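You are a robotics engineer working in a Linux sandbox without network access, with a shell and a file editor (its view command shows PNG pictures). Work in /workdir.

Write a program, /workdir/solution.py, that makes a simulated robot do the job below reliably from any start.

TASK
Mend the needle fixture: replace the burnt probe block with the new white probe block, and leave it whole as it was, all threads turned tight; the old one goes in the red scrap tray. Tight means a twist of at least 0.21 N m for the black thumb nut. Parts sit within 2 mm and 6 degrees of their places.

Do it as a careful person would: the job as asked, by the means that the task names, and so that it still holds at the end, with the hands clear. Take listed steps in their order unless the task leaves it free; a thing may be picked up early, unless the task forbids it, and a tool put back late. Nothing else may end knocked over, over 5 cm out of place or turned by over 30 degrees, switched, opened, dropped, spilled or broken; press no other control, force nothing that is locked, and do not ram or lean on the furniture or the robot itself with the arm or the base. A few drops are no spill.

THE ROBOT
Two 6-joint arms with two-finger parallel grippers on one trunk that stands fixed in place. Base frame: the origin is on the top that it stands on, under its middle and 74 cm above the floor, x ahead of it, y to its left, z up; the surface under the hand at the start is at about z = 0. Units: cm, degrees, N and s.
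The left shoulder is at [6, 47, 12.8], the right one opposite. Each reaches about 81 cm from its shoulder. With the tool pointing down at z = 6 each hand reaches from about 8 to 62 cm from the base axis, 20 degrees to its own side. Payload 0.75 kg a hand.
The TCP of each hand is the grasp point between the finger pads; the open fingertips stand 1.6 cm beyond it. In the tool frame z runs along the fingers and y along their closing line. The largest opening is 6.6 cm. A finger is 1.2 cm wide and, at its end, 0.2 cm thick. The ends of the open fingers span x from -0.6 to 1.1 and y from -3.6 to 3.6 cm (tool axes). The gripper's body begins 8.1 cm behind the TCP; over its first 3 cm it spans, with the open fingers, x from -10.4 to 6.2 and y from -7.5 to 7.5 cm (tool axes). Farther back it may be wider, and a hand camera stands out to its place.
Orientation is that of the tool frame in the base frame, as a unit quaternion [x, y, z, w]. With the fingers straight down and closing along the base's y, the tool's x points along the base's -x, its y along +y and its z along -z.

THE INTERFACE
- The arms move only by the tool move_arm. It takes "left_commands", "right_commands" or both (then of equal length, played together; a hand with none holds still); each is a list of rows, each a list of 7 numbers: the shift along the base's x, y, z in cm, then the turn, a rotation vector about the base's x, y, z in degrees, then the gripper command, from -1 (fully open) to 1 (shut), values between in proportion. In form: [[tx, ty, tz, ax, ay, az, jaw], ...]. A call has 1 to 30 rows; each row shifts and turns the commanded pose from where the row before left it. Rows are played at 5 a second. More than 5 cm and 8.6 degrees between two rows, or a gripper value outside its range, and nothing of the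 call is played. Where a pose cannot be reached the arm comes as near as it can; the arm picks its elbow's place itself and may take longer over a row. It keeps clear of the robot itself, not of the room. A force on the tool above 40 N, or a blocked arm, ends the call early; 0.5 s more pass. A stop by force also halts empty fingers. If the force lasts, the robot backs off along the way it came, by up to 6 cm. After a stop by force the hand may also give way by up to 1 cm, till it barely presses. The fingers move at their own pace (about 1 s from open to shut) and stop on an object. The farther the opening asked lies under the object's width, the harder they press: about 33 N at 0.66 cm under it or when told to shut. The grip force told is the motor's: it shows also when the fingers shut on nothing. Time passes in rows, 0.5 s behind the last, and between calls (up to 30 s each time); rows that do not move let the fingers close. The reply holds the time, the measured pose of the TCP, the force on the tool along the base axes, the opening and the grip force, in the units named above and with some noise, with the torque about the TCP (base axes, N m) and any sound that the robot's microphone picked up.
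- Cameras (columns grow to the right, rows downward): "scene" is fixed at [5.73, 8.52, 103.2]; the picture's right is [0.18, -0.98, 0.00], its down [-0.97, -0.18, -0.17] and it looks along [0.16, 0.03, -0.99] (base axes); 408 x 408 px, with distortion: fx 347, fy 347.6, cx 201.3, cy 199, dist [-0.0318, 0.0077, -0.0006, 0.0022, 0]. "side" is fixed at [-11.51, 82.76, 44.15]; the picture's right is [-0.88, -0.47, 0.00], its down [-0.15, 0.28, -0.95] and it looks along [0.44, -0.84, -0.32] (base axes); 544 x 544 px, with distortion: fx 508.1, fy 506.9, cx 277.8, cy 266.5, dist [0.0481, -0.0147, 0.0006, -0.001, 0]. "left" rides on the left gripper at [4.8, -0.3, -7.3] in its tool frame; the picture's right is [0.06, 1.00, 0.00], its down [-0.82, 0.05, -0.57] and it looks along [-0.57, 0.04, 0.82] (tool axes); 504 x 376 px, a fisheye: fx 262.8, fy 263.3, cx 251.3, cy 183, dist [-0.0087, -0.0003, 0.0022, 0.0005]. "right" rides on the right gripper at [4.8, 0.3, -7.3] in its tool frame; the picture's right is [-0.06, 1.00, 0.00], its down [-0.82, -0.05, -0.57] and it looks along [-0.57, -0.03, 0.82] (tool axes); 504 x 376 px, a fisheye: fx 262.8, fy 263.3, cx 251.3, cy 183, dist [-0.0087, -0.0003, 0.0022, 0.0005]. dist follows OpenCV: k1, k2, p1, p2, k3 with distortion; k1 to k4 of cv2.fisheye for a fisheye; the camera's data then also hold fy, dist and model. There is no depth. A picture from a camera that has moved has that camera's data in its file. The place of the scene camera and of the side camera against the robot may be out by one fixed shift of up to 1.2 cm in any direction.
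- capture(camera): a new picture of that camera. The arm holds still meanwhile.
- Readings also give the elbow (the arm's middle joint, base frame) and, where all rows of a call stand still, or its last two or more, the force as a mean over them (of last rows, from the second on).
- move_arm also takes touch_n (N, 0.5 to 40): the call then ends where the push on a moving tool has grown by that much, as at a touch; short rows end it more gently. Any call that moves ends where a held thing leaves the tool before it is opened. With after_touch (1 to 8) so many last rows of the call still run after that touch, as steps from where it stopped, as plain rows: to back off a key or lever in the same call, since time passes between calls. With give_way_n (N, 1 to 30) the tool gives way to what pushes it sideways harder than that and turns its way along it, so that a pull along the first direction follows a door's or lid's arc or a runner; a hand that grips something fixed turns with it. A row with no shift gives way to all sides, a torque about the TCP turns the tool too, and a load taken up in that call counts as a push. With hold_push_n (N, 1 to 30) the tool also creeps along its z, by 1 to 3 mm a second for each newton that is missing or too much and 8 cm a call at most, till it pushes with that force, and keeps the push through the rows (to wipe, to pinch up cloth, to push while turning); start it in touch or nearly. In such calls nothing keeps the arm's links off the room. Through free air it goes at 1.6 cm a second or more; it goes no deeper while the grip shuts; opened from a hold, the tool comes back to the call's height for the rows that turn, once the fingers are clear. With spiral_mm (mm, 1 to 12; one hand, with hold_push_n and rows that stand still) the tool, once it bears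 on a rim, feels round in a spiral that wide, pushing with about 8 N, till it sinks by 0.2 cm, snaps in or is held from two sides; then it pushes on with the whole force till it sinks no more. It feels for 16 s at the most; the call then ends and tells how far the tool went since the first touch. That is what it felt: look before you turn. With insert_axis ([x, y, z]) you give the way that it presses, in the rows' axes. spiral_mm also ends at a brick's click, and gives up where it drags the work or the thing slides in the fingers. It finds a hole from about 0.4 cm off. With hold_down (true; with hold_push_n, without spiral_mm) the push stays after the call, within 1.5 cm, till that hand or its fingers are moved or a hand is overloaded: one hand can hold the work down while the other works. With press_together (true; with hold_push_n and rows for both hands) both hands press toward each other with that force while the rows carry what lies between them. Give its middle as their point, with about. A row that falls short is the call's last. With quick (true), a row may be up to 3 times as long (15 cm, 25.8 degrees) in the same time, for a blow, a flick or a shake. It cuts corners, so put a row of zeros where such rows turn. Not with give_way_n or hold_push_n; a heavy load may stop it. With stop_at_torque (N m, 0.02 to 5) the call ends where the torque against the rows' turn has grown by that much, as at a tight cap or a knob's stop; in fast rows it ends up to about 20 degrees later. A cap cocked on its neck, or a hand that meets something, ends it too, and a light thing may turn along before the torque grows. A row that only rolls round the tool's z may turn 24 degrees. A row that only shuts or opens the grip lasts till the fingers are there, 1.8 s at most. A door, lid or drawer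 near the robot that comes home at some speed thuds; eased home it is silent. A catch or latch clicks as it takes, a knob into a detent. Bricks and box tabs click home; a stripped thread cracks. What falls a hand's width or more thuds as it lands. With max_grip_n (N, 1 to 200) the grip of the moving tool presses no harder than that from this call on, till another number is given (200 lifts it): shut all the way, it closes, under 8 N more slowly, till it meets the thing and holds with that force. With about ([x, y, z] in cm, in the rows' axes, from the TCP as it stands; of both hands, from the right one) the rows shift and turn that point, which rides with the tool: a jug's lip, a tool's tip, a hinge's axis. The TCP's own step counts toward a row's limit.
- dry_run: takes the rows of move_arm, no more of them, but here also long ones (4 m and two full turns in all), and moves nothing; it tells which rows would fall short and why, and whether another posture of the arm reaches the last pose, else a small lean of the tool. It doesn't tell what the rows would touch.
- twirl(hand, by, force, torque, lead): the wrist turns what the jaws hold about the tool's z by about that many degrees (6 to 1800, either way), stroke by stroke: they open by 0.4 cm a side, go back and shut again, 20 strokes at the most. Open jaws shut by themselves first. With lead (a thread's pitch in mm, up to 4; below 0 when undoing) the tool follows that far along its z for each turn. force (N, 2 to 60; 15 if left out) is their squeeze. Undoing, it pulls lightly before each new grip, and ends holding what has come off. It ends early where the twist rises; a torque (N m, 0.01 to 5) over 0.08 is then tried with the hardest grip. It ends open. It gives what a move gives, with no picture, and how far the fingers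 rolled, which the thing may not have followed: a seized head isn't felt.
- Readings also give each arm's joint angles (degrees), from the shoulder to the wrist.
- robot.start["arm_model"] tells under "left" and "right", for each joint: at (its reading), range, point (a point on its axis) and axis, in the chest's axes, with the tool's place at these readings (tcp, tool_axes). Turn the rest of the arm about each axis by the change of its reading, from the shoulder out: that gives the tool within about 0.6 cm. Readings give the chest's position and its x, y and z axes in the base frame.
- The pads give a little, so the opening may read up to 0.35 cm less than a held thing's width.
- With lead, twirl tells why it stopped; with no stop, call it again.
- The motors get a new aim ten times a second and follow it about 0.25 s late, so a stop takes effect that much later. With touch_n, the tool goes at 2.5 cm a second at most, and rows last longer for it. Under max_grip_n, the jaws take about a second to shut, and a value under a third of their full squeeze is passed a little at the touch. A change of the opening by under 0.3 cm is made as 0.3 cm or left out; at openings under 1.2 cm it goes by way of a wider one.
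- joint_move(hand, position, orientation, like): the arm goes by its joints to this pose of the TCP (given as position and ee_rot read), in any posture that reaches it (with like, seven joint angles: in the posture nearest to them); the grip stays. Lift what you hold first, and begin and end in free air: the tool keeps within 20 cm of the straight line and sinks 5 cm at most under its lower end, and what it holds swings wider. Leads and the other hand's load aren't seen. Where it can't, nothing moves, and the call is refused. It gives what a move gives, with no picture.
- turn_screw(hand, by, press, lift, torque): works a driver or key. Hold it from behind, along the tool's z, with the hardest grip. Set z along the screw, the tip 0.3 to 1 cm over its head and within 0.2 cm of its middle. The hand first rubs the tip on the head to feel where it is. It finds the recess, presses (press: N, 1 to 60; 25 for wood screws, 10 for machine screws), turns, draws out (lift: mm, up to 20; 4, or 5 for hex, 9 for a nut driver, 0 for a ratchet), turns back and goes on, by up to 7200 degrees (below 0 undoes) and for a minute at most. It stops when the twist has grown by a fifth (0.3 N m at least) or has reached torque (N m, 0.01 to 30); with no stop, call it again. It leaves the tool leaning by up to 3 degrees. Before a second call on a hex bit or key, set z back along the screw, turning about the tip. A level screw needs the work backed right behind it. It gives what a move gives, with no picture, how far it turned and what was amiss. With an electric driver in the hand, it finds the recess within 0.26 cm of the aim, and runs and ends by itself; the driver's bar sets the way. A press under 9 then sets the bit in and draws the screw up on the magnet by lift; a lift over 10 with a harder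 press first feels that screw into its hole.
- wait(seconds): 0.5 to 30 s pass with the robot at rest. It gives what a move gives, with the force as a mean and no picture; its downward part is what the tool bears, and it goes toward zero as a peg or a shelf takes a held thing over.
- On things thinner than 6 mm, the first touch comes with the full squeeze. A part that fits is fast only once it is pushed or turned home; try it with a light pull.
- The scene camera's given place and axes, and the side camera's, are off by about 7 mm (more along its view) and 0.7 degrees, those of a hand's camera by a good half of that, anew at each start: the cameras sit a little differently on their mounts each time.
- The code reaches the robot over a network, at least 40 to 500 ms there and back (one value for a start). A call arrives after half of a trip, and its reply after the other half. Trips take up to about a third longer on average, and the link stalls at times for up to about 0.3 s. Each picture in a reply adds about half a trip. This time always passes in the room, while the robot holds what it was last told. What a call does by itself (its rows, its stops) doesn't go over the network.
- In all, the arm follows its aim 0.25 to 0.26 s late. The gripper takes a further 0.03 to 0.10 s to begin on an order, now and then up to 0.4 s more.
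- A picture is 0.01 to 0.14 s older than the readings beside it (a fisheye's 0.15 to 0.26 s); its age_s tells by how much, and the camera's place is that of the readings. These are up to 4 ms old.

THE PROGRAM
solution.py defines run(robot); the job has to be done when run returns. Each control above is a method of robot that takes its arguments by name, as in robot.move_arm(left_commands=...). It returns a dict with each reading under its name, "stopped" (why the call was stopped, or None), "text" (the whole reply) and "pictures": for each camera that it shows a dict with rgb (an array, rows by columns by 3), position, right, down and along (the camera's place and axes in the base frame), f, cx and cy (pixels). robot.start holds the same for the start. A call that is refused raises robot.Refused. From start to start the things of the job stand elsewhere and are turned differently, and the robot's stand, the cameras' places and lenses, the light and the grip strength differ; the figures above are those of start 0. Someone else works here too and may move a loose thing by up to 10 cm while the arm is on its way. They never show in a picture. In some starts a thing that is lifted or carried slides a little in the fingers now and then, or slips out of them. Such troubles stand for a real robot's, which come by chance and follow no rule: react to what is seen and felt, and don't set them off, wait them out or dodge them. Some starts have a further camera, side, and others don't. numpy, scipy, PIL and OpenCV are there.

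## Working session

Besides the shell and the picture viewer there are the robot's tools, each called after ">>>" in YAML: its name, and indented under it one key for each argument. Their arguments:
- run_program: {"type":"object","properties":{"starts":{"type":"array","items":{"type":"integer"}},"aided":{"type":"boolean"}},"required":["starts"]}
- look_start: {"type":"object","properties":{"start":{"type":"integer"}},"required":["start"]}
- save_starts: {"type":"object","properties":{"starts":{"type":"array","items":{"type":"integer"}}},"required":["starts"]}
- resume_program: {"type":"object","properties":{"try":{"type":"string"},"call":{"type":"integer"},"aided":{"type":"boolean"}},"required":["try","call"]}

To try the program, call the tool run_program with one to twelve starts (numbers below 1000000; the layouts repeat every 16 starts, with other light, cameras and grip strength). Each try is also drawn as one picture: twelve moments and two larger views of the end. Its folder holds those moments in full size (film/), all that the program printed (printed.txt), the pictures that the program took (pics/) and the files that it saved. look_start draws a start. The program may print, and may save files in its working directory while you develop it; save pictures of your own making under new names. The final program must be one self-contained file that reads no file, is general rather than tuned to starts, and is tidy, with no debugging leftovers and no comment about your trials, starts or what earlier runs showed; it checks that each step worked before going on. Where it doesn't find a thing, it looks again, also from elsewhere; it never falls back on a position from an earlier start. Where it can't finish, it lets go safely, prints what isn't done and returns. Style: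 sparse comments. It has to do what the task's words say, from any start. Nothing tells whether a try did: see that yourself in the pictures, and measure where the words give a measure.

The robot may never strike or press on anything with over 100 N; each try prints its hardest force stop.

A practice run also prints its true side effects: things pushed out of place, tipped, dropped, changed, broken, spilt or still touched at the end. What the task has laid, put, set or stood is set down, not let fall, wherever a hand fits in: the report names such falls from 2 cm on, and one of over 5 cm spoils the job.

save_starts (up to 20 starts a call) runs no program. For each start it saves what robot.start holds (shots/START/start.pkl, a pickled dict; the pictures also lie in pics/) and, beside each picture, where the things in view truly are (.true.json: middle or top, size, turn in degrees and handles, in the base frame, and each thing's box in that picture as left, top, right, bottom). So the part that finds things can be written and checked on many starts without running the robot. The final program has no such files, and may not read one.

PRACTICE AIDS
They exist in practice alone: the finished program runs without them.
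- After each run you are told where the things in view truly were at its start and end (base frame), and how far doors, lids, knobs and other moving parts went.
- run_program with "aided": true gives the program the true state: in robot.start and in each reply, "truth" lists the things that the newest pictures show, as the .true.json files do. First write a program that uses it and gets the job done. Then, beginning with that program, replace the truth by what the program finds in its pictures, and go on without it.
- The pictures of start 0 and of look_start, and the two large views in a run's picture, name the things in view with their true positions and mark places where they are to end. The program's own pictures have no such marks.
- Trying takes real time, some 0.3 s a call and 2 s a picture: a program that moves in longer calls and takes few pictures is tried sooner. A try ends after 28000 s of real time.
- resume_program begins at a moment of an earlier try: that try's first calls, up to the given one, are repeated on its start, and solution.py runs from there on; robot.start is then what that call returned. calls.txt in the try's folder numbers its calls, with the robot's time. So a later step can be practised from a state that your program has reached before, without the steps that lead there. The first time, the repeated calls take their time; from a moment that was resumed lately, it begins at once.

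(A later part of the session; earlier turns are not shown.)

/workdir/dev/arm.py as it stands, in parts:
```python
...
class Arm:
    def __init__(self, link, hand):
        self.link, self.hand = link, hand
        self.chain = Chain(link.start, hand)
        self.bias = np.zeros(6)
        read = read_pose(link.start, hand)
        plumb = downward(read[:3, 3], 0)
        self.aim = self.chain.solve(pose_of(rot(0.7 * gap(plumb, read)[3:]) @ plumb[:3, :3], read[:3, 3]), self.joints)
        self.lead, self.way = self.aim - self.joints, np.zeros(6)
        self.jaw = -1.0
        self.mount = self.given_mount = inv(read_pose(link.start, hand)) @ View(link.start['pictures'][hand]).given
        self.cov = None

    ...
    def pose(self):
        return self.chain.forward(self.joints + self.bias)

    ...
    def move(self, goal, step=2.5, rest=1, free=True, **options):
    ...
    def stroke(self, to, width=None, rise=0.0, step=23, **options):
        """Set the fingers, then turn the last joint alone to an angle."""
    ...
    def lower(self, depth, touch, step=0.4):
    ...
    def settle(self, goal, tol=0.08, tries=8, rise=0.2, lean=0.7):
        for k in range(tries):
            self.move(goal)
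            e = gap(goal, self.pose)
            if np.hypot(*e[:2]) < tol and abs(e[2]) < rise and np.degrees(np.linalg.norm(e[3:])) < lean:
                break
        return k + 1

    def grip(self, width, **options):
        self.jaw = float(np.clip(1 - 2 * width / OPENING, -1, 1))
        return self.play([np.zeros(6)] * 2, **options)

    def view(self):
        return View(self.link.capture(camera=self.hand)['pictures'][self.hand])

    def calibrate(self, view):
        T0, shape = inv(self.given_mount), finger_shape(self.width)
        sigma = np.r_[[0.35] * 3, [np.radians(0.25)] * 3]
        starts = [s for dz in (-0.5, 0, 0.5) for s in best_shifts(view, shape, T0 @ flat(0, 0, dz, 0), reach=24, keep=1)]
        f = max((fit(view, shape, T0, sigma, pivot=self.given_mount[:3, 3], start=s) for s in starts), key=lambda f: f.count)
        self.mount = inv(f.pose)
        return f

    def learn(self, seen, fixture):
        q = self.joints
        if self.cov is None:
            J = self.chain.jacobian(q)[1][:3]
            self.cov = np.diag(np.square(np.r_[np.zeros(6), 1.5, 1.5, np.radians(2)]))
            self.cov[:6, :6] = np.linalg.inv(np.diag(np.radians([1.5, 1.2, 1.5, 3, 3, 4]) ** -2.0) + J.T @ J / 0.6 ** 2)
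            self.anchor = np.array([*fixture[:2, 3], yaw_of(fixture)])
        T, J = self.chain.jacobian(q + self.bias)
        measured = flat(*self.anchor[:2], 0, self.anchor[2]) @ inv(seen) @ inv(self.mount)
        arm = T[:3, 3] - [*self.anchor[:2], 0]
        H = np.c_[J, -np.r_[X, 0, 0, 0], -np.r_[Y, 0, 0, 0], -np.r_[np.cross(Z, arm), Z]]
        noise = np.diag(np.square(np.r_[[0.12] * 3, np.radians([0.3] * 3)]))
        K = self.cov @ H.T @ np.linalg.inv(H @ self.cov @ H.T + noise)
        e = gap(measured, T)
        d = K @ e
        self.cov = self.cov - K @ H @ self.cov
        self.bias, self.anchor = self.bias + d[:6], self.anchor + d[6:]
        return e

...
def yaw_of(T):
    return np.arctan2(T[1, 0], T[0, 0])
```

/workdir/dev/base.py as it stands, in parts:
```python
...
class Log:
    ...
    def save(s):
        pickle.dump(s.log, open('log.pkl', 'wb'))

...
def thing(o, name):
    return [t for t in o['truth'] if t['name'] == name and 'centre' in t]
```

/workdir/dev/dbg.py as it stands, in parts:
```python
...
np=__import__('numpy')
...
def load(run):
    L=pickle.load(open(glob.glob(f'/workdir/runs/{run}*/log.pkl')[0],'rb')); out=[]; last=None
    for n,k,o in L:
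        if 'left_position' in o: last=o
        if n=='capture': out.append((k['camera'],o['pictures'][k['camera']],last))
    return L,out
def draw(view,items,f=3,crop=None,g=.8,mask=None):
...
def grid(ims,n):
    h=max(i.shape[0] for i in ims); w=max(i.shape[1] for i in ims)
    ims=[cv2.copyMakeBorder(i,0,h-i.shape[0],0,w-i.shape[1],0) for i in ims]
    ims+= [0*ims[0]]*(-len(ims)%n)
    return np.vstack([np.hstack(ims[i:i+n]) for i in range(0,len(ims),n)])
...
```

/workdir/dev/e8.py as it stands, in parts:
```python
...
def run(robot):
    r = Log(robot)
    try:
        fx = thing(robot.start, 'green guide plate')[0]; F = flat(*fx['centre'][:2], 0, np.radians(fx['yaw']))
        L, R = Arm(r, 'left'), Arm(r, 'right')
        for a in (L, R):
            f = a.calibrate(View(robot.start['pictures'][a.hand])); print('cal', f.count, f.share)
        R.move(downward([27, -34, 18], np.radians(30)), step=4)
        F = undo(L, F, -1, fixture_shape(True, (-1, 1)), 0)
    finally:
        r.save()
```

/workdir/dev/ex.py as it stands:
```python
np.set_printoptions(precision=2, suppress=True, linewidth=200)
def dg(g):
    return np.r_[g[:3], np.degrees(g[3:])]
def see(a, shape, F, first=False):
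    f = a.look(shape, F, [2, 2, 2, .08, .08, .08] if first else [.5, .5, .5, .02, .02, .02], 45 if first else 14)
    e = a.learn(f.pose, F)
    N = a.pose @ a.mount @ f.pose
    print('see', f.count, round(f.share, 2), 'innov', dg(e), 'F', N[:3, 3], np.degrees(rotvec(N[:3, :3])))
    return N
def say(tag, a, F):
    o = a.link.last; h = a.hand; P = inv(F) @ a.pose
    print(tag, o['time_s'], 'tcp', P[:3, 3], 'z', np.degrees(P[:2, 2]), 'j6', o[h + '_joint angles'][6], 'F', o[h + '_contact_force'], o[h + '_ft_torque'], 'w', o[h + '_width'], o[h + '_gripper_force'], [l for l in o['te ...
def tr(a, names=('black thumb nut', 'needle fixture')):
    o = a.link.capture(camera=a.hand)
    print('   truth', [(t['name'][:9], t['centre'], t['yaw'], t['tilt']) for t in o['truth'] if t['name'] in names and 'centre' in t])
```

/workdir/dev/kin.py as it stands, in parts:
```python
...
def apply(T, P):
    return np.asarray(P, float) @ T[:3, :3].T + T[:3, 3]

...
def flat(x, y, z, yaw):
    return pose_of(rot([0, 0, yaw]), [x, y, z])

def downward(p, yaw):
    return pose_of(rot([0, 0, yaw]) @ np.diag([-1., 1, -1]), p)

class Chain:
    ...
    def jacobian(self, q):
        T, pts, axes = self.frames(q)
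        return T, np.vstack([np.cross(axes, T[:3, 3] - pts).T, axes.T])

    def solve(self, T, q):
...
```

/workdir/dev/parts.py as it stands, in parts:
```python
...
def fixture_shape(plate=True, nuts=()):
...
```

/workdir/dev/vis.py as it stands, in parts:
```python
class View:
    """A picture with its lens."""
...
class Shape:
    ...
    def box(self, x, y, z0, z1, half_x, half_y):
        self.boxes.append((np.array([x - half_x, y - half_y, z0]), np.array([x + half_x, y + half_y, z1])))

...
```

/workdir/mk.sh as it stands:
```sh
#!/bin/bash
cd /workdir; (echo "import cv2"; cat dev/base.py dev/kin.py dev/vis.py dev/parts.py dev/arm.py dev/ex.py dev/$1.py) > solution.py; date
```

View /workdir/tmp/a.png

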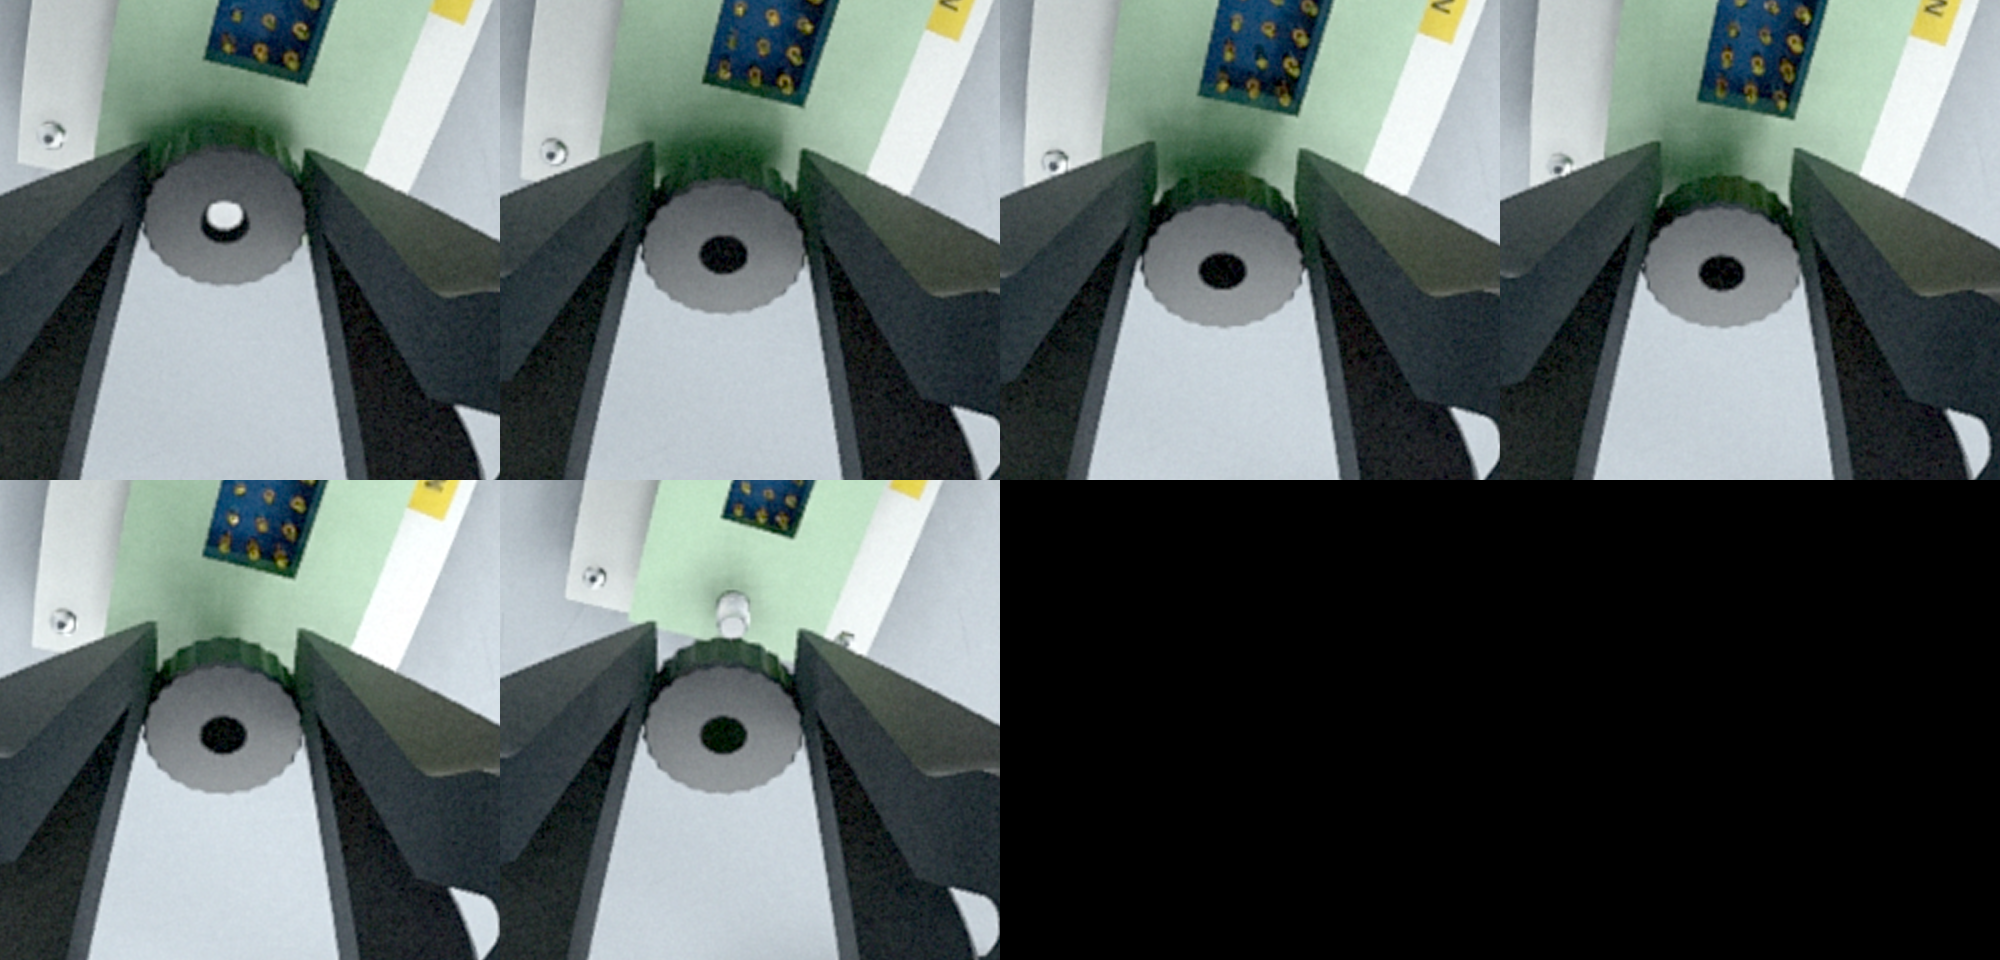

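```bash
cd /workdir && python3 - <<'E'
s=open('dev/arm.py').read()
s=s.replace("def learn(self, seen, fixture):","def learn(self, seen, fixture, still=True):")
s=s.replace("""        T, J = self.chain.jacobian(q + self.bias)
        measured""","""        if not still:
            self.cov[6:, 6:] += np.diag(np.square([3, 3, 0.2]))
        T, J = self.chain.jacobian(q + self.bias)
        measured""")
open('dev/arm.py','w').write(s)
s=open('dev/ex.py').read()
s=s.replace("def see(a, shape, F, first=False):","def see(a, shape, F, first=False, still=True, quiet=False):").replace("a.learn(f.pose, F)","a.learn(f.pose, F, still)").replace("    print('see'","    if not quiet or f.share < .8: print('see'")
open('dev/ex.py','w').write(s)
E
cat > dev/e9.py <<'E'
def centre(a, p, tol=.1, tries=4):
    for k in range(tries):
        P = a.pose; e = p - P[:3, 3]; lean = np.degrees(np.hypot(*P[:2, 2]))
        if np.hypot(*e[:2]) < tol and abs(e[2]) < .2 and lean < .8: break
        a.move(downward(p, yaw_of(P) + np.pi))
    return k
def undo(a, F, end, nuts, yaw):
    x = end * 8.8; sh = fixture_shape(True, nuts)
    a.move(F @ downward([x * .3, 0, 16], yaw), step=4); F = see(a, sh, F, True)
    a.move(F @ downward([x, 0, 13], yaw)); F = see(a, sh, F)
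    a.grip(4.2)
    centre(a, apply(F, [x, 0, 9.5])); F = see(a, sh, F)
    sh = fixture_shape(True, [n for n in nuts if n != end]); sh.box(x, 0, 5.6, 8.2, 1.4, 1.4)
    a.stroke(-160)
    for k in range(14):
        F = see(a, sh, F, still=False, quiet=True)
        n = centre(a, apply(F, [x, 0, 7.6 + min(k, 11) * .089])); say(f'at {n}', a, F)
        a.stroke(160, 0, max_grip_n=25); say('turn', a, F)
        if k >= 10:
            tr(a)
            z0 = a.pose[2, 3]; P = a.pose; P[2, 3] += 1; a.move(P, step=.5, free=False); say('pull', a, F)
            if a.pose[2, 3] - z0 > .6: break
        a.stroke(-160, 4.2)
    P = a.pose; P[2, 3] += 2.5; a.move(P, step=1); say('lifted', a, F); tr(a)
    return F
def turn_to(a, p, yaw):
    a.stroke(np.degrees(a.chain.solve(downward(p, yaw), np.r_[a.aim[:5], 0])[5]))
def put(a, p, yaw, z, F, w=4.5):
    turn_to(a, p, yaw)
    a.move(downward([*p[:2], a.pose[2, 3]], yaw)); a.move(downward([*p[:2], z + 1.2], yaw))
    a.lower(3.5, 3); say('put', a, np.eye(4)); a.grip(w); a.view()
    for h in (4, 9):
        a.move(downward([*p[:2], z + h], yaw)); tr(a, NAMES)
NAMES = ('black thumb nut', 'green guide plate', 'burnt probe block', 'white probe block')
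def run(robot):
    r = Log(robot)
    try:
        fx = thing(robot.start, 'green guide plate')[0]; F = flat(*fx['centre'][:2], 0, np.radians(fx['yaw']))
        L, R = Arm(r, 'left'), Arm(r, 'right')
        for a in (L, R):
            f = a.calibrate(View(robot.start['pictures'][a.hand])); print('cal', f.count, f.share)
        R.move(downward([27, -34, 18], np.radians(30)), step=4)
        F = undo(L, F, -1, (-1, 1), 0)
        put(L, [30, 26, 0], -.7, 2, F)
        L.move(downward([27, 34, 18], np.radians(-30)), step=4)
        F2 = undo(R, F, 1, (1,), np.pi)
        put(R, [33, -18, 0], .7, 2, F)
        R.move(downward([27, -34, 18], np.radians(30)), step=4)
        a = L; sh = fixture_shape(True); a.grip(6.6)
        a.move(F @ downward([-3, 0, 16], 0), step=4); F = see(a, sh, F, True, False)
        a.move(F @ downward([0, 0, 10], 0)); F = see(a, sh, F)
        a.settle(F @ downward([0, 0, 7.6], 0), tol=.1, tries=4); F = see(a, sh, F)
        a.move(F @ downward([0, 0, 6.2], 0)); say('plate', a, F); a.view(); a.grip(0, max_grip_n=30); say('grip', a, F); a.view()
        for z in (7.2, 8.2, 9.5, 11):
            a.move(F @ downward([0, 0, z], 0), step=.5); say('lift', a, F); tr(a, NAMES)
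        put(a, [19, 20, 0], -np.pi / 2, 3.2, F, 6.6)
        r.capture(camera='scene')
        for x, y, z, yaw in ((-4, 0, 14, 0), (0, 0, 9, 0), (-8.8, 0, 10, 0), (0, 0, 9, np.pi / 2), (-5, 0, 9, np.pi / 2)):
            a.move(F @ downward([x, y, z], yaw)); a.view()
    finally:
        r.save()
E
./mk.sh e9
```

```text
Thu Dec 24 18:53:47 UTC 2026
```

>>> run_program:
  starts: [2]
  aided: true

```text
start 2: the program ran to its end; ended at 353 s after 214 calls; force stops 1, the hardest at 40 N; side effects: none; picture: runs/012_start2/film.png
truly, at the start (base frame, cm): needle fixture middle [31.6, 3.8, 3.5], turned -90.0 degrees; blue probe block middle [31.3, 8.8, 3.9], turned -90.0 degrees; white probe block middle [24.2, -23.4, 2.1], turned 140.0 degrees; yellow probe block middle [31.3, -1.2, 3.9], turned -90.0 degrees; green guide plate middle [31.3, 3.8, 4.3], turned -90.0 degrees; black thumb nut middle [31.3, 12.6, 6.4], turned -90.0 degrees; black thumb nut middle [31.3, -5.0, 6.4], turned -90.0 degrees; burnt probe block middle [31.3, 3.8, 3.9], turned -90.0 degrees; red scrap tray top [13.7, -6.3, 0.4], turned -112.0 degrees; fixture leaflet middle [55.7, -12.8, 13.3], turned -106.0 degrees; red scrap tray middle [13.7, -6.3, 1.4], turned -112.0 degrees
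truly, at the end (base frame, cm): needle fixture middle [18.9, 20.1, 3.5], turned -91.0 degrees; blue probe block middle [18.6, 25.1, 3.9], turned -91.0 degrees; white probe block middle [24.2, -23.4, 2.1], turned 140.0 degrees; yellow probe block middle [18.5, 15.1, 3.9], turned -91.0 degrees; green guide plate middle [18.6, 20.1, 4.3], turned -91.0 degrees; black thumb nut middle [29.5, 26.8, 0.8], turned 17.0 degrees; black thumb nut middle [18.5, 11.3, 6.4], turned -119.0 degrees; burnt probe block middle [18.6, 20.1, 3.9], turned -91.0 degrees; red scrap tray top [13.7, -6.3, 0.4], turned -112.0 degrees; red scrap tray middle [13.7, -6.3, 1.4], turned -112.0 degrees; fixture leaflet middle [55.7, -12.8, 13.3], turned -106.0 degrees
 140.0, 0), ('green gui', [29.0, 7.8, 5.8], -94.0, 2), ('black thu', [29.5, 26.5, 0.8], 30.0, 0), ('black thu', [28.5, -1.0, 7.8], -123.0, 1), ('burnt pro', [29.0, 7.8, 5.3], -94.0, 1)]
STOP left stopped in row 8 (left hand): the arm was blocked; the commanded pose is now the measured one pper_force: 0.0
right_joint angles: [27.9, -18.5, 0.0, 115.5, 0.1, 81.4, -0.7]
right_elbow: [2.61, -48.8, 43.11]
left joints allow a turn about the tool's z of: [140.0, -210.0]
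chest position: [-0.0, -0.0, 12.78]
chest axes: [[1.0, 0.0, -0.0002], [0.0, 1.0, -0.0001], [0.0002, 0.0001, 1.0]]
stops so far: 1
stopped in row 8 (left hand): the arm was blocked; the commanded pose is now the measured one
lift 332.0 tcp [-0.41 -0.06  7.66] z [-3.81 -2.66] j6 -33.9 F [0.3, 0.9, -22.1] [-0.01, -0.09, -0.04] w 5.36 31.3 ['stops so far: 1', 'stopped in row 8 (left hand): the arm was blocked; the commanded pose is now the measured one']
   truth [('white pro', [24.2, -23.4, 2.1], 140.0, 0), ('green gui', [29.1, 8.1, 5.7], -94.0, 4), ('black thu', [29.5, 26.5, 0.8], 30.0, 0), ('black thu', [28.6, -0.8, 7.4], -122.0, 4), ('burnt pro', [29.1, 8.1, 5.2], -94.0, 4)]
STOP left stopped in row 3 (left hand): the force on the tool passed its limit at 40 N (the readings are from after the stop); the commanded pose is now the measured one ight_elbow: [2.61, -48.8, 43.11]
left joints allow a turn about the tool's z of: [150.0, -200.0]
chest position: [-0.0, -0.0, 12.78]
chest axes: [[1.0, -0.0001, 0.0], [0.0001, 1.0, 0.0], [0.0, 0.0, 1.0]]
stops so far: 2, the hardest at 40 N
stopped in row 3 (left hand): the force on the tool passed its limit at 40 N (the readings are from after the stop); the commanded pose is now the measured one
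put 337.7 tcp [19.04 19.9   5.93] z [ 0.64 -1.12] j6 -25.0 F [0.6, 0.2, -1.4] [-0.21, 0.39, -0.04] w 5.36 32.4 ['stops so far: 2, the hardest at 40 N', "stopped in row 2 (left hand): the force on the tool changed by as much as was asked; the commanded pose now lies on the row's line, as far along as the tool got"]
   truth [('white pro', [24.2, -23.4, 2.1], 140.0, 0), ('green gui', [18.6, 20.1, 4.3], -91.0, 0), ('black thu', [29.5, 26.8, 0.8], 17.0, 0), ('black thu', [18.5, 11.3, 6.4], -119.0, 0), ('burnt pro', [18.6, 20.1, 3.9], -91.0, 0)]
   truth [('white pro', [24.2, -23.4, 2.1], 140.0, 0), ('green gui', [18.6, 20.1, 4.3], -91.0, 0), ('black thu', [29.5, 26.8, 0.8], 17.0, 0), ('black thu', [18.5, 11.3, 6.4], -119.0, 0), ('burnt pro', [18.6, 20.1, 3.9], -91.0, 0)]
```

```bash
cd /workdir; cut -c1-190 runs/012_start2/printed.txt | grep -v '^left\|^right\|^chest\|^stop' | head -92
```

```text
cal 193 0.9948453608247423
cal 193 0.9948453608247423
see 473 0.97 innov [-0.49 -0.23  0.46 -3.7   3.28  1.04] F [31.7   3.61  0.05] [  0.1   -0.08 -89.86]
see 658 0.96 innov [-0.01 -0.02 -0.05  0.1   0.04 -0.23] F [31.66  3.66  0.03] [ -0.01  -0.06 -89.81]
see 554 0.94 innov [-0.07 -0.05 -0.04  0.08  0.09 -0.12] F [31.7   3.71  0.04] [  0.01  -0.09 -90.04]
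at 3 21.1 tcp [-8.93  0.02  7.46] z [-0.41  0.08] j6 -159.9 F [0.1, 1.2, 1.8] [0.08, 0.08, -0.05] w 4.19 0.0 
turn 25.4 tcp [-8.85 -0.06  7.55] z [-0.12  0.29] j6 159.5 F [0.6, -2.2, 9.1] [0.09, 0.11, -0.04] w 2.88 23.6 
see 208 0.79 innov [ 0.02  0.01 -0.08 -0.07 -0.05  0.5 ] F [31.34  3.66  0.05] [  0.01   0.08 -92.63]
at 3 34.3 tcp [-8.91 -0.04  7.54] z [-0.33 -0.1 ] j6 -159.1 F [-1.4, 2.2, -0.9] [-0.08, -0.03, -0.05] w 4.19 0.1 
turn 38.3 tcp [-8.86 -0.04  7.66] z [-0.52 -0.15] j6 158.9 F [-5.6, 5.7, 7.0] [0.01, 0.06, -0.03] w 2.85 24.9 
at 3 47.2 tcp [-8.84 -0.07  7.64] z [ 0.02 -0.12] j6 -159.8 F [-0.7, 0.3, 0.9] [-0.06, -0.02, -0.02] w 4.25 0.1 
turn 51.2 tcp [-9.03 -0.14  7.67] z [-0.52 -0.53] j6 158.8 F [-2.5, 4.5, 8.8] [-0.18, 0.04, -0.08] w 2.85 24.2 
at 1 56.8 tcp [-8.82 -0.08  7.95] z [-0.46 -0.04] j6 -159.6 F [0.6, 0.5, -2.8] [-0.01, -0.01, -0.01] w 4.25 0.0 
turn 61.2 tcp [-8.82 -0.02  8.13] z [-0.15 -0.15] j6 158.6 F [-0.4, -0.5, 0.2] [0.13, 0.09, 0.01] w 2.91 22.7 
at 2 67.7 tcp [-8.83 -0.03  7.82] z [-0.05  0.14] j6 -159.7 F [-0.2, 1.6, 0.6] [-0.06, 0.0, 0.02] w 4.19 0.1 
turn 71.9 tcp [-8.8  -0.05  7.93] z [ 0.06 -0.1 ] j6 158.7 F [-1.0, 0.1, 9.9] [0.05, -0.06, -0.05] w 2.82 23.4 
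at 1 77.2 tcp [-8.83 -0.03  7.95] z [-0.14 -0.17] j6 -159.9 F [0.8, 0.2, -1.7] [0.04, 0.01, 0.01] w 4.22 0.0 
turn 81.4 tcp [-8.75 -0.06  8.1 ] z [ 0.24 -0.12] j6 158.4 F [1.6, -0.9, -2.7] [-0.1, 0.07, -0.01] w 2.88 22.6 
at 0 85.3 tcp [-8.74  0.01  8.28] z [-0.03 -0.18] j6 -160.0 F [0.3, 0.1, -2.7] [-0.09, 0.0, 0.0] w 4.19 0.0 
turn 89.5 tcp [-8.68  0.08  8.42] z [ 0.22 -0.02] j6 158.9 F [-0.1, -0.2, -1.1] [-0.05, 0.01, 0.0] w 2.88 23.8 
at 3 98.5 tcp [-8.71 -0.04  8.19] z [-0.34 -0.42] j6 -159.8 F [0.8, -2.7, -1.3] [-0.07, -0.08, -0.01] w 4.19 0.1 
turn 102.8 tcp [-8.78 -0.01  8.41] z [-0.07 -0.14] j6 159.0 F [1.7, -1.5, -0.3] [0.06, 0.07, 0.02] w 2.82 23.9 
at 0 106.6 tcp [-8.75 -0.02  8.49] z [ 0.01 -0.14] j6 -160.0 F [-0.8, 1.0, -2.2] [-0.04, -0.08, -0.06] w 4.22 0.0 
turn 111.0 tcp [-8.83 -0.    8.52] z [-0.13 -0.11] j6 158.8 F [2.3, -3.9, -1.1] [0.06, 0.02, 0.03] w 2.88 23.6 
at 1 116.3 tcp [-8.77  0.07  8.56] z [0.11 0.06] j6 -159.9 F [-3.3, 3.2, -0.2] [-0.07, -0.01, 0.01] w 4.19 0.1 
turn 120.4 tcp [-8.72  0.02  8.56] z [-0.07 -0.1 ] j6 158.7 F [-1.3, 2.5, 2.4] [0.07, 0.03, -0.02] w 2.85 22.7 
at 1 125.7 tcp [-8.71  0.02  8.51] z [-0.13 -0.09] j6 -160.2 F [1.5, -1.5, -1.4] [-0.12, -0.01, -0.01] w 4.25 0.2 
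turn 129.7 tcp [-8.78 -0.04  8.55] z [ 0.08 -0.03] j6 158.7 F [1.8, -4.2, 0.1] [0.07, 0.02, 0.02] w 2.82 25.3 
   truth [('needle fi', [31.6, 3.9, 3.5], -90.0, 0), ('black thu', [31.2, 12.7, 7.2], 175.0, 0), ('black thu', [31.3, -4.9, 6.4], -90.0, 0)]
pull 131.0 tcp [-8.8  -0.01  9.49] z [ 0.11 -0.06] j6 158.8 F [-0.9, 0.5, -3.5] [-0.04, -0.07, -0.03] w 2.82 25.2 
lifted 132.4 tcp [-8.89  0.14 11.92] z [ 0.4 -0. ] j6 158.8 F [-1.1, 0.5, -2.7] [-0.07, -0.11, -0.02] w 2.82 24.9 
   truth [('needle fi', [31.6, 3.9, 3.5], -90.0, 0), ('black thu', [31.4, 12.8, 10.6], 175.0, 1), ('black thu', [31.3, -4.9, 6.4], -90.0, 0)]
put 140.2 tcp [29.92 26.41  2.26] z [-0.3 -0.1] j6 1.7 F [0.0, 0.4, 2.5] [-0.1, -0.11, -0.02] w 2.82 25.2 ["stopped in row 6 (left hand): the force on the tool changed by as much as was aske
   truth [('white pro', [24.2, -23.4, 2.1], 140.0, 0), ('green gui', [31.3, 3.9, 4.3], -90.0, 0), ('black thu', [29.5, 26.5, 0.8], 30.0, 0), ('black thu', [31.3, -4.9, 6.4], -90.0, 0), ('bur
   truth [('white pro', [24.2, -23.4, 2.1], 140.0, 0), ('green gui', [31.3, 3.9, 4.3], -90.0, 0), ('black thu', [29.5, 26.5, 0.8], 30.0, 0), ('black thu', [31.3, -4.9, 6.4], -90.0, 0), ('bur
see 487 1.0 innov [ 0.13 -0.47 -0.08 -0.52  0.83 -0.13] F [31.19  3.93  0.  ] [  0.03   0.   -91.68]
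see 626 0.94 innov [-0.1   0.06  0.05 -0.2   0.07 -0.02] F [31.24  3.87 -0.01] [  0.1    0.06 -91.09]
see 525 0.95 innov [-0.07 -0.02  0.   -0.07 -0.14 -0.01] F [31.24  3.87  0.  ] [ -0.04   0.11 -90.9 ]
at 2 161.7 tcp [8.8  0.05 7.57] z [0.13 0.48] j6 -159.7 F [0.2, 1.4, 1.8] [-0.1, 0.04, 0.04] w 4.19 0.1 
turn 164.1 tcp [10.29  1.16  7.34] z [1.91 0.55] j6 -65.5 F [1.4, -3.0, 0.0] [-0.09, 0.04, -0.05] w 0.74 1.2 ['stopped in row 7 (right hand): the held thing left the tool; the commanded pose
see 74 0.31 innov [ 0.79 -0.51 -0.41  0.91 -0.34  1.1 ] F [30.57  4.43  0.22] [ -0.8   -0.35 -91.29]
STOP right None int angles: [57.3, 29.3, 0.0, 77.4, -0.5, 70.3, -173.7]
at 3 171.2 tcp [ 8.76 -0.22  7.52] z [-0.52  0.09] j6 -174.3 F [-3.2, -5.4, -0.7] [0.11, -0.07, -0.02] w 4.25 0.0 
turn 176.2 tcp [ 8.8  -0.22  7.54] z [-0.59  1.14] j6 157.9 F [-2.8, -5.8, -1.3] [0.08, -0.05, 0.04] w 0.0 24.8 
see 124 0.61 innov [-0.46  0.46  0.22  0.04 -0.11 -0.01] F [31.04  4.05 -0.19] [ -0.1    0.05 -91.23]
at 1 181.9 tcp [ 8.77 -0.03  7.75] z [0.07 0.  ] j6 -162.8 F [-0.1, 0.4, 0.9] [0.07, -0.02, -0.06] w 4.22 0.0 
turn 186.7 tcp [9.23 0.22 7.69] z [0.52 1.19] j6 157.8 F [-3.0, -6.2, 0.9] [0.11, -0.05, 0.0] w 0.0 15.8 
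see 38 0.15 innov [-0.4  -0.45  0.87 -0.12 -0.13 -0.12] F [31.41  4.51 -0.73] [ -0.01   0.16 -91.07]
at 3 196.5 tcp [9.54 1.39 8.09] z [0.41 1.07] j6 -154.7 F [11.8, -20.6, 14.9] [-0.3, -0.05, 0.08] w 4.46 8.2 
turn 199.6 tcp [ 6.04 -2.68  8.14] z [-6.31 -0.98] j6 -56.3 F [-3.1, -0.3, 4.6] [0.08, -0.05, -0.04] w 0.43 4.3 ['stopped in row 7 (right hand): the held thing left the tool; the commanded p
see 39 0.17 innov [-0.73  0.31  0.71 -0.13 -0.05 -0.48] F [32.06  4.15 -0.61] [  0.03   0.12 -90.75]
STOP right None oint angles: [61.5, 33.5, 0.0, 69.5, 3.1, 78.3, -173.4]
STOP right None gles: [61.7, 33.2, 0.0, 70.1, 2.1, 77.0, -173.6]
STOP right None les: [61.7, 31.9, 0.0, 72.6, 1.1, 73.7, -174.0]
STOP right None nt angles: [59.0, 31.9, 0.0, 72.8, -1.8, 72.8, -175.4]
at 3 206.3 tcp [8.17 0.59 8.35] z [-0.76  2.17] j6 -175.4 F [1.0, 1.1, -0.3] [0.0, 0.05, 0.02] w 4.15 0.1 ['right hand out of reach, approached as far as the arm can: row 2 (row 2: joint 6 a
turn 211.5 tcp [8.37 0.7  9.2 ] z [-2.04  4.25] j6 157.9 F [-3.4, -7.1, -0.6] [0.08, -0.01, -0.03] w 0.0 0.0 
see 44 0.19 innov [-0.64 -0.52  0.7  -0.09 -0.55 -0.37] F [32.56  4.65 -0.61] [ -0.32   0.43 -90.19]
at 3 220.2 tcp [8.8  0.01 7.9 ] z [0.53 0.22] j6 -162.7 F [2.3, 5.9, -0.5] [-0.09, 0.04, 0.02] w 4.22 0.1 
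turn 224.8 tcp [8.85 0.11 9.7 ] z [-2.4   3.82] j6 157.7 F [-3.3, -5.6, -0.3] [0.13, -0.05, 0.01] w 0.0 25.0 
see 57 0.2 innov [-0.02 -0.32  0.44 -0.   -0.41  0.05] F [32.61  4.95 -0.39] [ -0.29   0.29 -90.13]
at 3 233.4 tcp [ 8.9  -0.01  7.98] z [0.36 0.11] j6 -161.6 F [3.7, 5.3, -0.6] [-0.11, 0.08, 0.04] w 4.25 0.0 
turn 238.0 tcp [ 8.96 -0.22  9.68] z [-2.56  3.67] j6 157.7 F [-3.6, -5.1, -0.9] [0.07, -0.01, -0.02] w 0.0 4.3 
see 44 0.18 innov [-0.15  0.01  0.39 -0.05 -0.33 -0.2 ] F [32.74  4.96 -0.35] [ -0.2    0.27 -89.82]
at 3 246.6 tcp [ 8.8  -0.08  8.18] z [0.01 0.16] j6 -162.0 F [-3.2, -4.9, -1.2] [0.1, -0.06, 0.0] w 4.15 0.0 
turn 251.2 tcp [9.08 0.14 8.25] z [-0.98  3.13] j6 157.7 F [-2.8, -5.8, -0.1] [0.06, -0.02, -0.04] w 0.0 12.3 
see 82 0.26 innov [-0.76  0.12  0.68 -0.09 -0.76  0.08] F [33.43  4.79 -0.6 ] [ -0.47   0.61 -89.87]
at 3 261.1 tcp [8.98 0.7  8.81] z [-0.58  1.52] j6 -158.3 F [15.4, 4.0, 14.7] [0.48, 0.12, -0.24] w 4.06 0.0 
turn 265.9 tcp [ 8.77 -1.63  7.31] z [0.1  1.31] j6 158.0 F [-3.2, -4.8, -0.8] [0.11, -0.02, 0.04] w 0.0 25.2 
see 27 0.14 innov [-0.63  0.28  0.81 -0.13 -0.97 -0.3 ] F [33.96  4.42 -0.74] [ -0.61   0.79 -89.82]
at 3 275.8 tcp [8.76 0.08 8.3 ] z [0.22 0.8 ] j6 -166.2 F [2.3, 2.9, -0.7] [-0.08, 0.05, -0.01] w 4.22 0.1 
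turn 280.6 tcp [ 8.58  0.18 10.26] z [-3.07  4.55] j6 157.7 F [-3.1, -6.9, -0.7] [0.11, -0.02, 0.0] w 0.0 24.7 
see 56 0.16 innov [-0.13 -0.33  0.67  0.57 -0.66  0.96] F [34.24  4.64 -0.7 ] [ -0.89   0.07 -90.68]
at 3 290.4 tcp [8.74 0.05 8.4 ] z [-0.46  0.58] j6 -161.7 F [3.7, 6.5, -0.8] [-0.08, 0.05, -0.01] w 4.22 0.1 
turn 295.0 tcp [ 8.9  -0.09 10.13] z [-3.35  4.22] j6 157.5 F [-4.1, -4.4, -1.0] [0.06, -0.05, -0.02] w 0.0 24.9 
   truth [('needle fi', [29.6, 7.5, 3.5], -94.0, 0), ('black thu', [29.5, 26.5, 0.8], 30.0, 0), ('black thu', [28.6, -1.3, 6.4], -123.0, 0)]
pull 296.4 tcp [ 9.   -0.08 11.19] z [-4.52  6.52] j6 158.9 F [2.6, 3.9, -2.4] [0.09, -0.02, 0.0] w 0.0 25.2 
lifted 297.8 tcp [ 9.26 -0.3  13.32] z [-5.49  8.37] j6 159.6 F [0.4, -0.2, -2.2] [0.1, -0.02, 0.03] w 0.0 25.0 
   truth [('needle fi', [29.6, 7.5, 3.5], -94.0, 0), ('black thu', [29.5, 26.5, 0.8], 30.0, 0), ('black thu', [28.6, -1.3, 6.4], -123.0, 0)]
put 305.6 tcp [ 33.32 -17.89   2.02] z [0.31 3.58] j6 4.4 F [-1.2, -0.8, 7.3] [-0.09, 0.12, 0.02] w 0.0 25.4 ["stopped in row 6 (right hand): the force on the tool changed by as much as was 
   truth [('white pro', [24.2, -23.4, 2.1], 140.0, 0), ('green gui', [29.2, 7.5, 4.3], -94.0, 0), ('black thu', [29.5, 26.5, 0.8], 30.0, 0), ('black thu', [28.6, -1.3, 6.4], -123.0, 0), ('bu
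   truth [('white pro', [24.2, -23.4, 2.1], 140.0, 0), ('green gui', [29.2, 7.5, 4.3], -94.0, 0), ('black thu', [29.5, 26.5, 0.8], 30.0, 0), ('black thu', [28.6, -1.3, 6.4], -123.0, 0), ('bu
see 381 0.97 innov [ 1.76 -3.52  0.03 -0.29 -0.15  2.55] F [29.65  7.35 -0.02] [  0.1    0.33 -94.25]
see 363 0.95 innov [-0.14 -0.19  0.04 -0.11 -0.   -0.18] F [29.77  7.45 -0.04] [  0.08   0.09 -93.71]
see 342 0.93 innov [-0.08 -0.11  0.05 -0.06  0.11 -0.03] F [29.83  7.48 -0.05] [  0.13  -0.03 -93.61]
plate 321.9 tcp [0.02 0.04 6.22] z [0.1  0.04] j6 -34.0 F [0.7, -1.4, 2.0] [0.11, 0.03, 0.02] w 6.6 0.0 
grip 323.7 tcp [-0.01  0.    6.15] z [ 0.11 -0.11] j6 -34.1 F [-2.1, 2.6, 1.2] [-0.39, -0.45, 0.06] w 5.36 31.7 
lift 325.3 tcp [-0.39 -0.29  6.23] z [-1.15 -0.86] j6 -33.8 F [-1.7, 3.2, -18.9] [-0.25, -0.16, -0.06] w 5.36 32.0 
   truth [('white pro', [24.2, -23.4, 2.1], 140.0, 0), ('green gui', [29.0, 7.9, 4.4], -94.0, 1), ('black thu', [29.5, 26.5, 0.8], 30.0, 0), ('black thu', [28.4, -0.8, 6.5], -122.0, 1), ('bu
lift 327.2 tcp [-0.46 -0.34  6.73] z [-1.83 -1.34] j6 -33.8 F [-1.3, 2.4, -23.3] [0.02, -0.11, -0.05] w 5.36 32.2 
   truth [('white pro', [24.2, -23.4, 2.1], 140.0, 0), ('green gui', [28.9, 8.0, 4.9], -94.0, 1), ('black thu', [29.5, 26.5, 0.8], 30.0, 0), ('black thu', [28.4, -0.8, 6.9], -122.0, 1), ('bu
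lift 329.4 tcp [-0.2  -0.24  7.64] z [-2.06 -1.32] j6 -33.8 F [0.4, -0.4, -25.2] [-0.05, -0.13, -0.05] w 5.36 32.4 
```

```bash
cd /workdir && cat > dev/t.py <<'E'
exec(open('/workdir/dev/dbg.py').read())
L,caps=load('012_start2')
rc=[c for c in caps if c[0]=='right']
cv2.imwrite('/workdir/tmp/a.png',grid([draw(View(c[1]),[],1.3,g=.6) for c in rc[1:5]],2))
for i,(n,k,o) in enumerate(L):
    if 'time_s' in o and 155<o['time_s']<167: print(i,n,o['time_s'],o['right_position'],o['right_joint angles'],o['right_width'],o['right_gripper_force'],o['right_contact_force'],o['stopped'], np.round(k.get('right_commands',[])[:3],2).tolist())
    if n=='capture' and k['camera']=='right' and i<125: print(i,[(t['name'][:9], t['centre'], t['yaw'], t['tilt']) for t in o['truth'] if t['name'] in ('black thumb nut','needle fixture')])
E
python3 dev/t.py
```

```text
82 [('needle fi', [31.6, 3.9, 3.5], -90.0, 0), ('black thu', [29.5, 26.5, 0.8], 30.0, 0), ('black thu', [31.3, -4.9, 6.4], -90.0, 0)]
84 [('needle fi', [31.6, 3.9, 3.5], -90.0, 0), ('black thu', [29.5, 26.5, 0.8], 30.0, 0), ('black thu', [31.3, -4.9, 6.4], -90.0, 0)]
88 move_arm 155.7 [31.05, -4.93, 9.55] [59.4, 28.8, 0.0, 74.2, -0.5, 76.8, -29.5] 4.19 0.0 [-1.4, -2.0, 0.1] None [[0.05, 0.11, 0.13, 0.2, -0.12, 0.06, -0.27], [0.02, 0.14, 0.13, 0.14, -0.11, -0.0, -0.27], [0.0, 0.0, 0.0, 0.0, 0.0, 0.0, -0.27]]
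89 move_arm 156.9 [31.08, -4.69, 9.57] [59.5, 28.8, 0.0, 74.1, -0.5, 76.4, -29.4] 4.19 0.1 [-2.9, -5.3, -0.2] None [[0.05, 0.08, 0.0, 0.23, -0.14, 0.01, -0.27], [0.09, 0.17, -0.01, 0.46, -0.29, 0.01, -0.27], [0.0, 0.0, 0.0, 0.0, 0.0, 0.0, -0.27]]
90 [('needle fi', [31.6, 3.9, 3.5], -90.0, 0), ('black thu', [29.5, 26.5, 0.8], 30.0, 0), ('black thu', [31.3, -4.9, 6.4], -90.0, 0)]
91 move_arm 158.9 [31.24, -4.57, 9.63] [59.5, 29.0, 0.0, 73.6, -0.8, 76.4, -159.6] 4.19 0.0 [-2.5, -3.7, -0.4] None [[0.0, 0.0, 0.0, -0.63, -0.56, 21.82, -0.27], [0.0, 0.0, 0.0, -0.63, -0.56, 21.82, -0.27], [0.0, 0.0, 0.0, -0.63, -0.56, 21.82, -0.27]]
92 [('needle fi', [31.6, 3.9, 3.5], -90.0, 0), ('black thu', [29.5, 26.5, 0.8], 30.0, 0), ('black thu', [31.3, -4.9, 6.4], -90.0, 0)]
93 move_arm 160.4 [31.32, -4.48, 7.95] [59.5, 29.9, 0.0, 75.3, -0.7, 73.6, -159.7] 4.19 0.1 [0.6, 1.7, 2.3] None [[0.1, -0.01, -1.06, 0.0, 0.1, -0.96, -0.27], [-0.03, -0.14, -1.13, -0.02, 0.41, -0.13, -0.27], [0.0, 0.0, 0.0, 0.0, 0.0, 0.0, -0.27]]
94 move_arm 161.7 [31.28, -4.61, 7.6] [59.5, 30.0, 0.0, 76.0, -0.7, 73.0, -159.7] 4.19 0.1 [0.2, 1.4, 1.8] None [[-0.01, -0.01, -0.03, -0.0, 0.03, 0.04, -0.27], [-0.04, -0.07, -0.16, -0.0, 0.17, -0.0, -0.27], [0.0, 0.0, 0.0, 0.0, 0.0, 0.0, -0.27]]
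95 move_arm 164.1 [32.4, -6.11, 7.35] [57.8, 29.7, 0.0, 76.9, -1.7, 73.7, -65.5] 0.74 1.2 [1.4, -3.0, 0.0] stopped in row 7 (right hand): the held thing left the tool; the commanded pose is now the measured one [[0.0, 0.0, 0.0, 0.0, 0.0, 0.0, 1.0], [0.0, 0.0, 0.0, 0.39, 0.57, -22.81, 1.0], [0.0, 0.0, 0.0, 0.39, 0.57, -22.81, 1.0]]
96 move_arm 166.5 [32.99, -5.39, 7.44] [57.2, 29.4, 0.0, 77.3, -0.5, 70.4, -173.1] 4.25 0.2 [11.7, 14.7, 3.7] None [[0.0, 0.0, 0.0, 0.0, 0.0, 0.0, -0.27], [0.0, 0.0, 0.0, -0.39, -0.57, 22.85, -0.27], [0.0, 0.0, 0.0, -0.39, -0.57, 22.85, -0.27]]
97 [('needle fi', [30.7, 3.2, 3.5], -96.0, 0), ('black thu', [29.5, 26.5, 0.8], 30.0, 0), ('black thu', [29.5, -5.5, 6.4], -123.0, 0)]
104 [('needle fi', [31.1, 1.4, 3.5], -91.0, 0), ('black thu', [29.5, 26.5, 0.8], 30.0, 0), ('black thu', [30.6, -7.4, 6.4], -119.0, 0)]
108 [('needle fi', [33.0, 2.2, 3.5], -81.0, 0), ('black thu', [29.5, 26.5, 0.8], 30.0, 0), ('black thu', [34.0, -6.6, 6.4], -108.0, 0)]
115 [('needle fi', [32.1, 6.4, 3.5], -81.0, 0), ('black thu', [29.5, 26.5, 0.8], 30.0, 0), ('black thu', [33.1, -2.4, 6.4], -110.0, 0)]
122 [('needle fi', [33.3, 7.0, 3.5], -74.0, 0), ('black thu', [29.5, 26.5, 0.8], 30.0, 0), ('black thu', [35.4, -1.6, 6.4], -103.0, 0)]
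```

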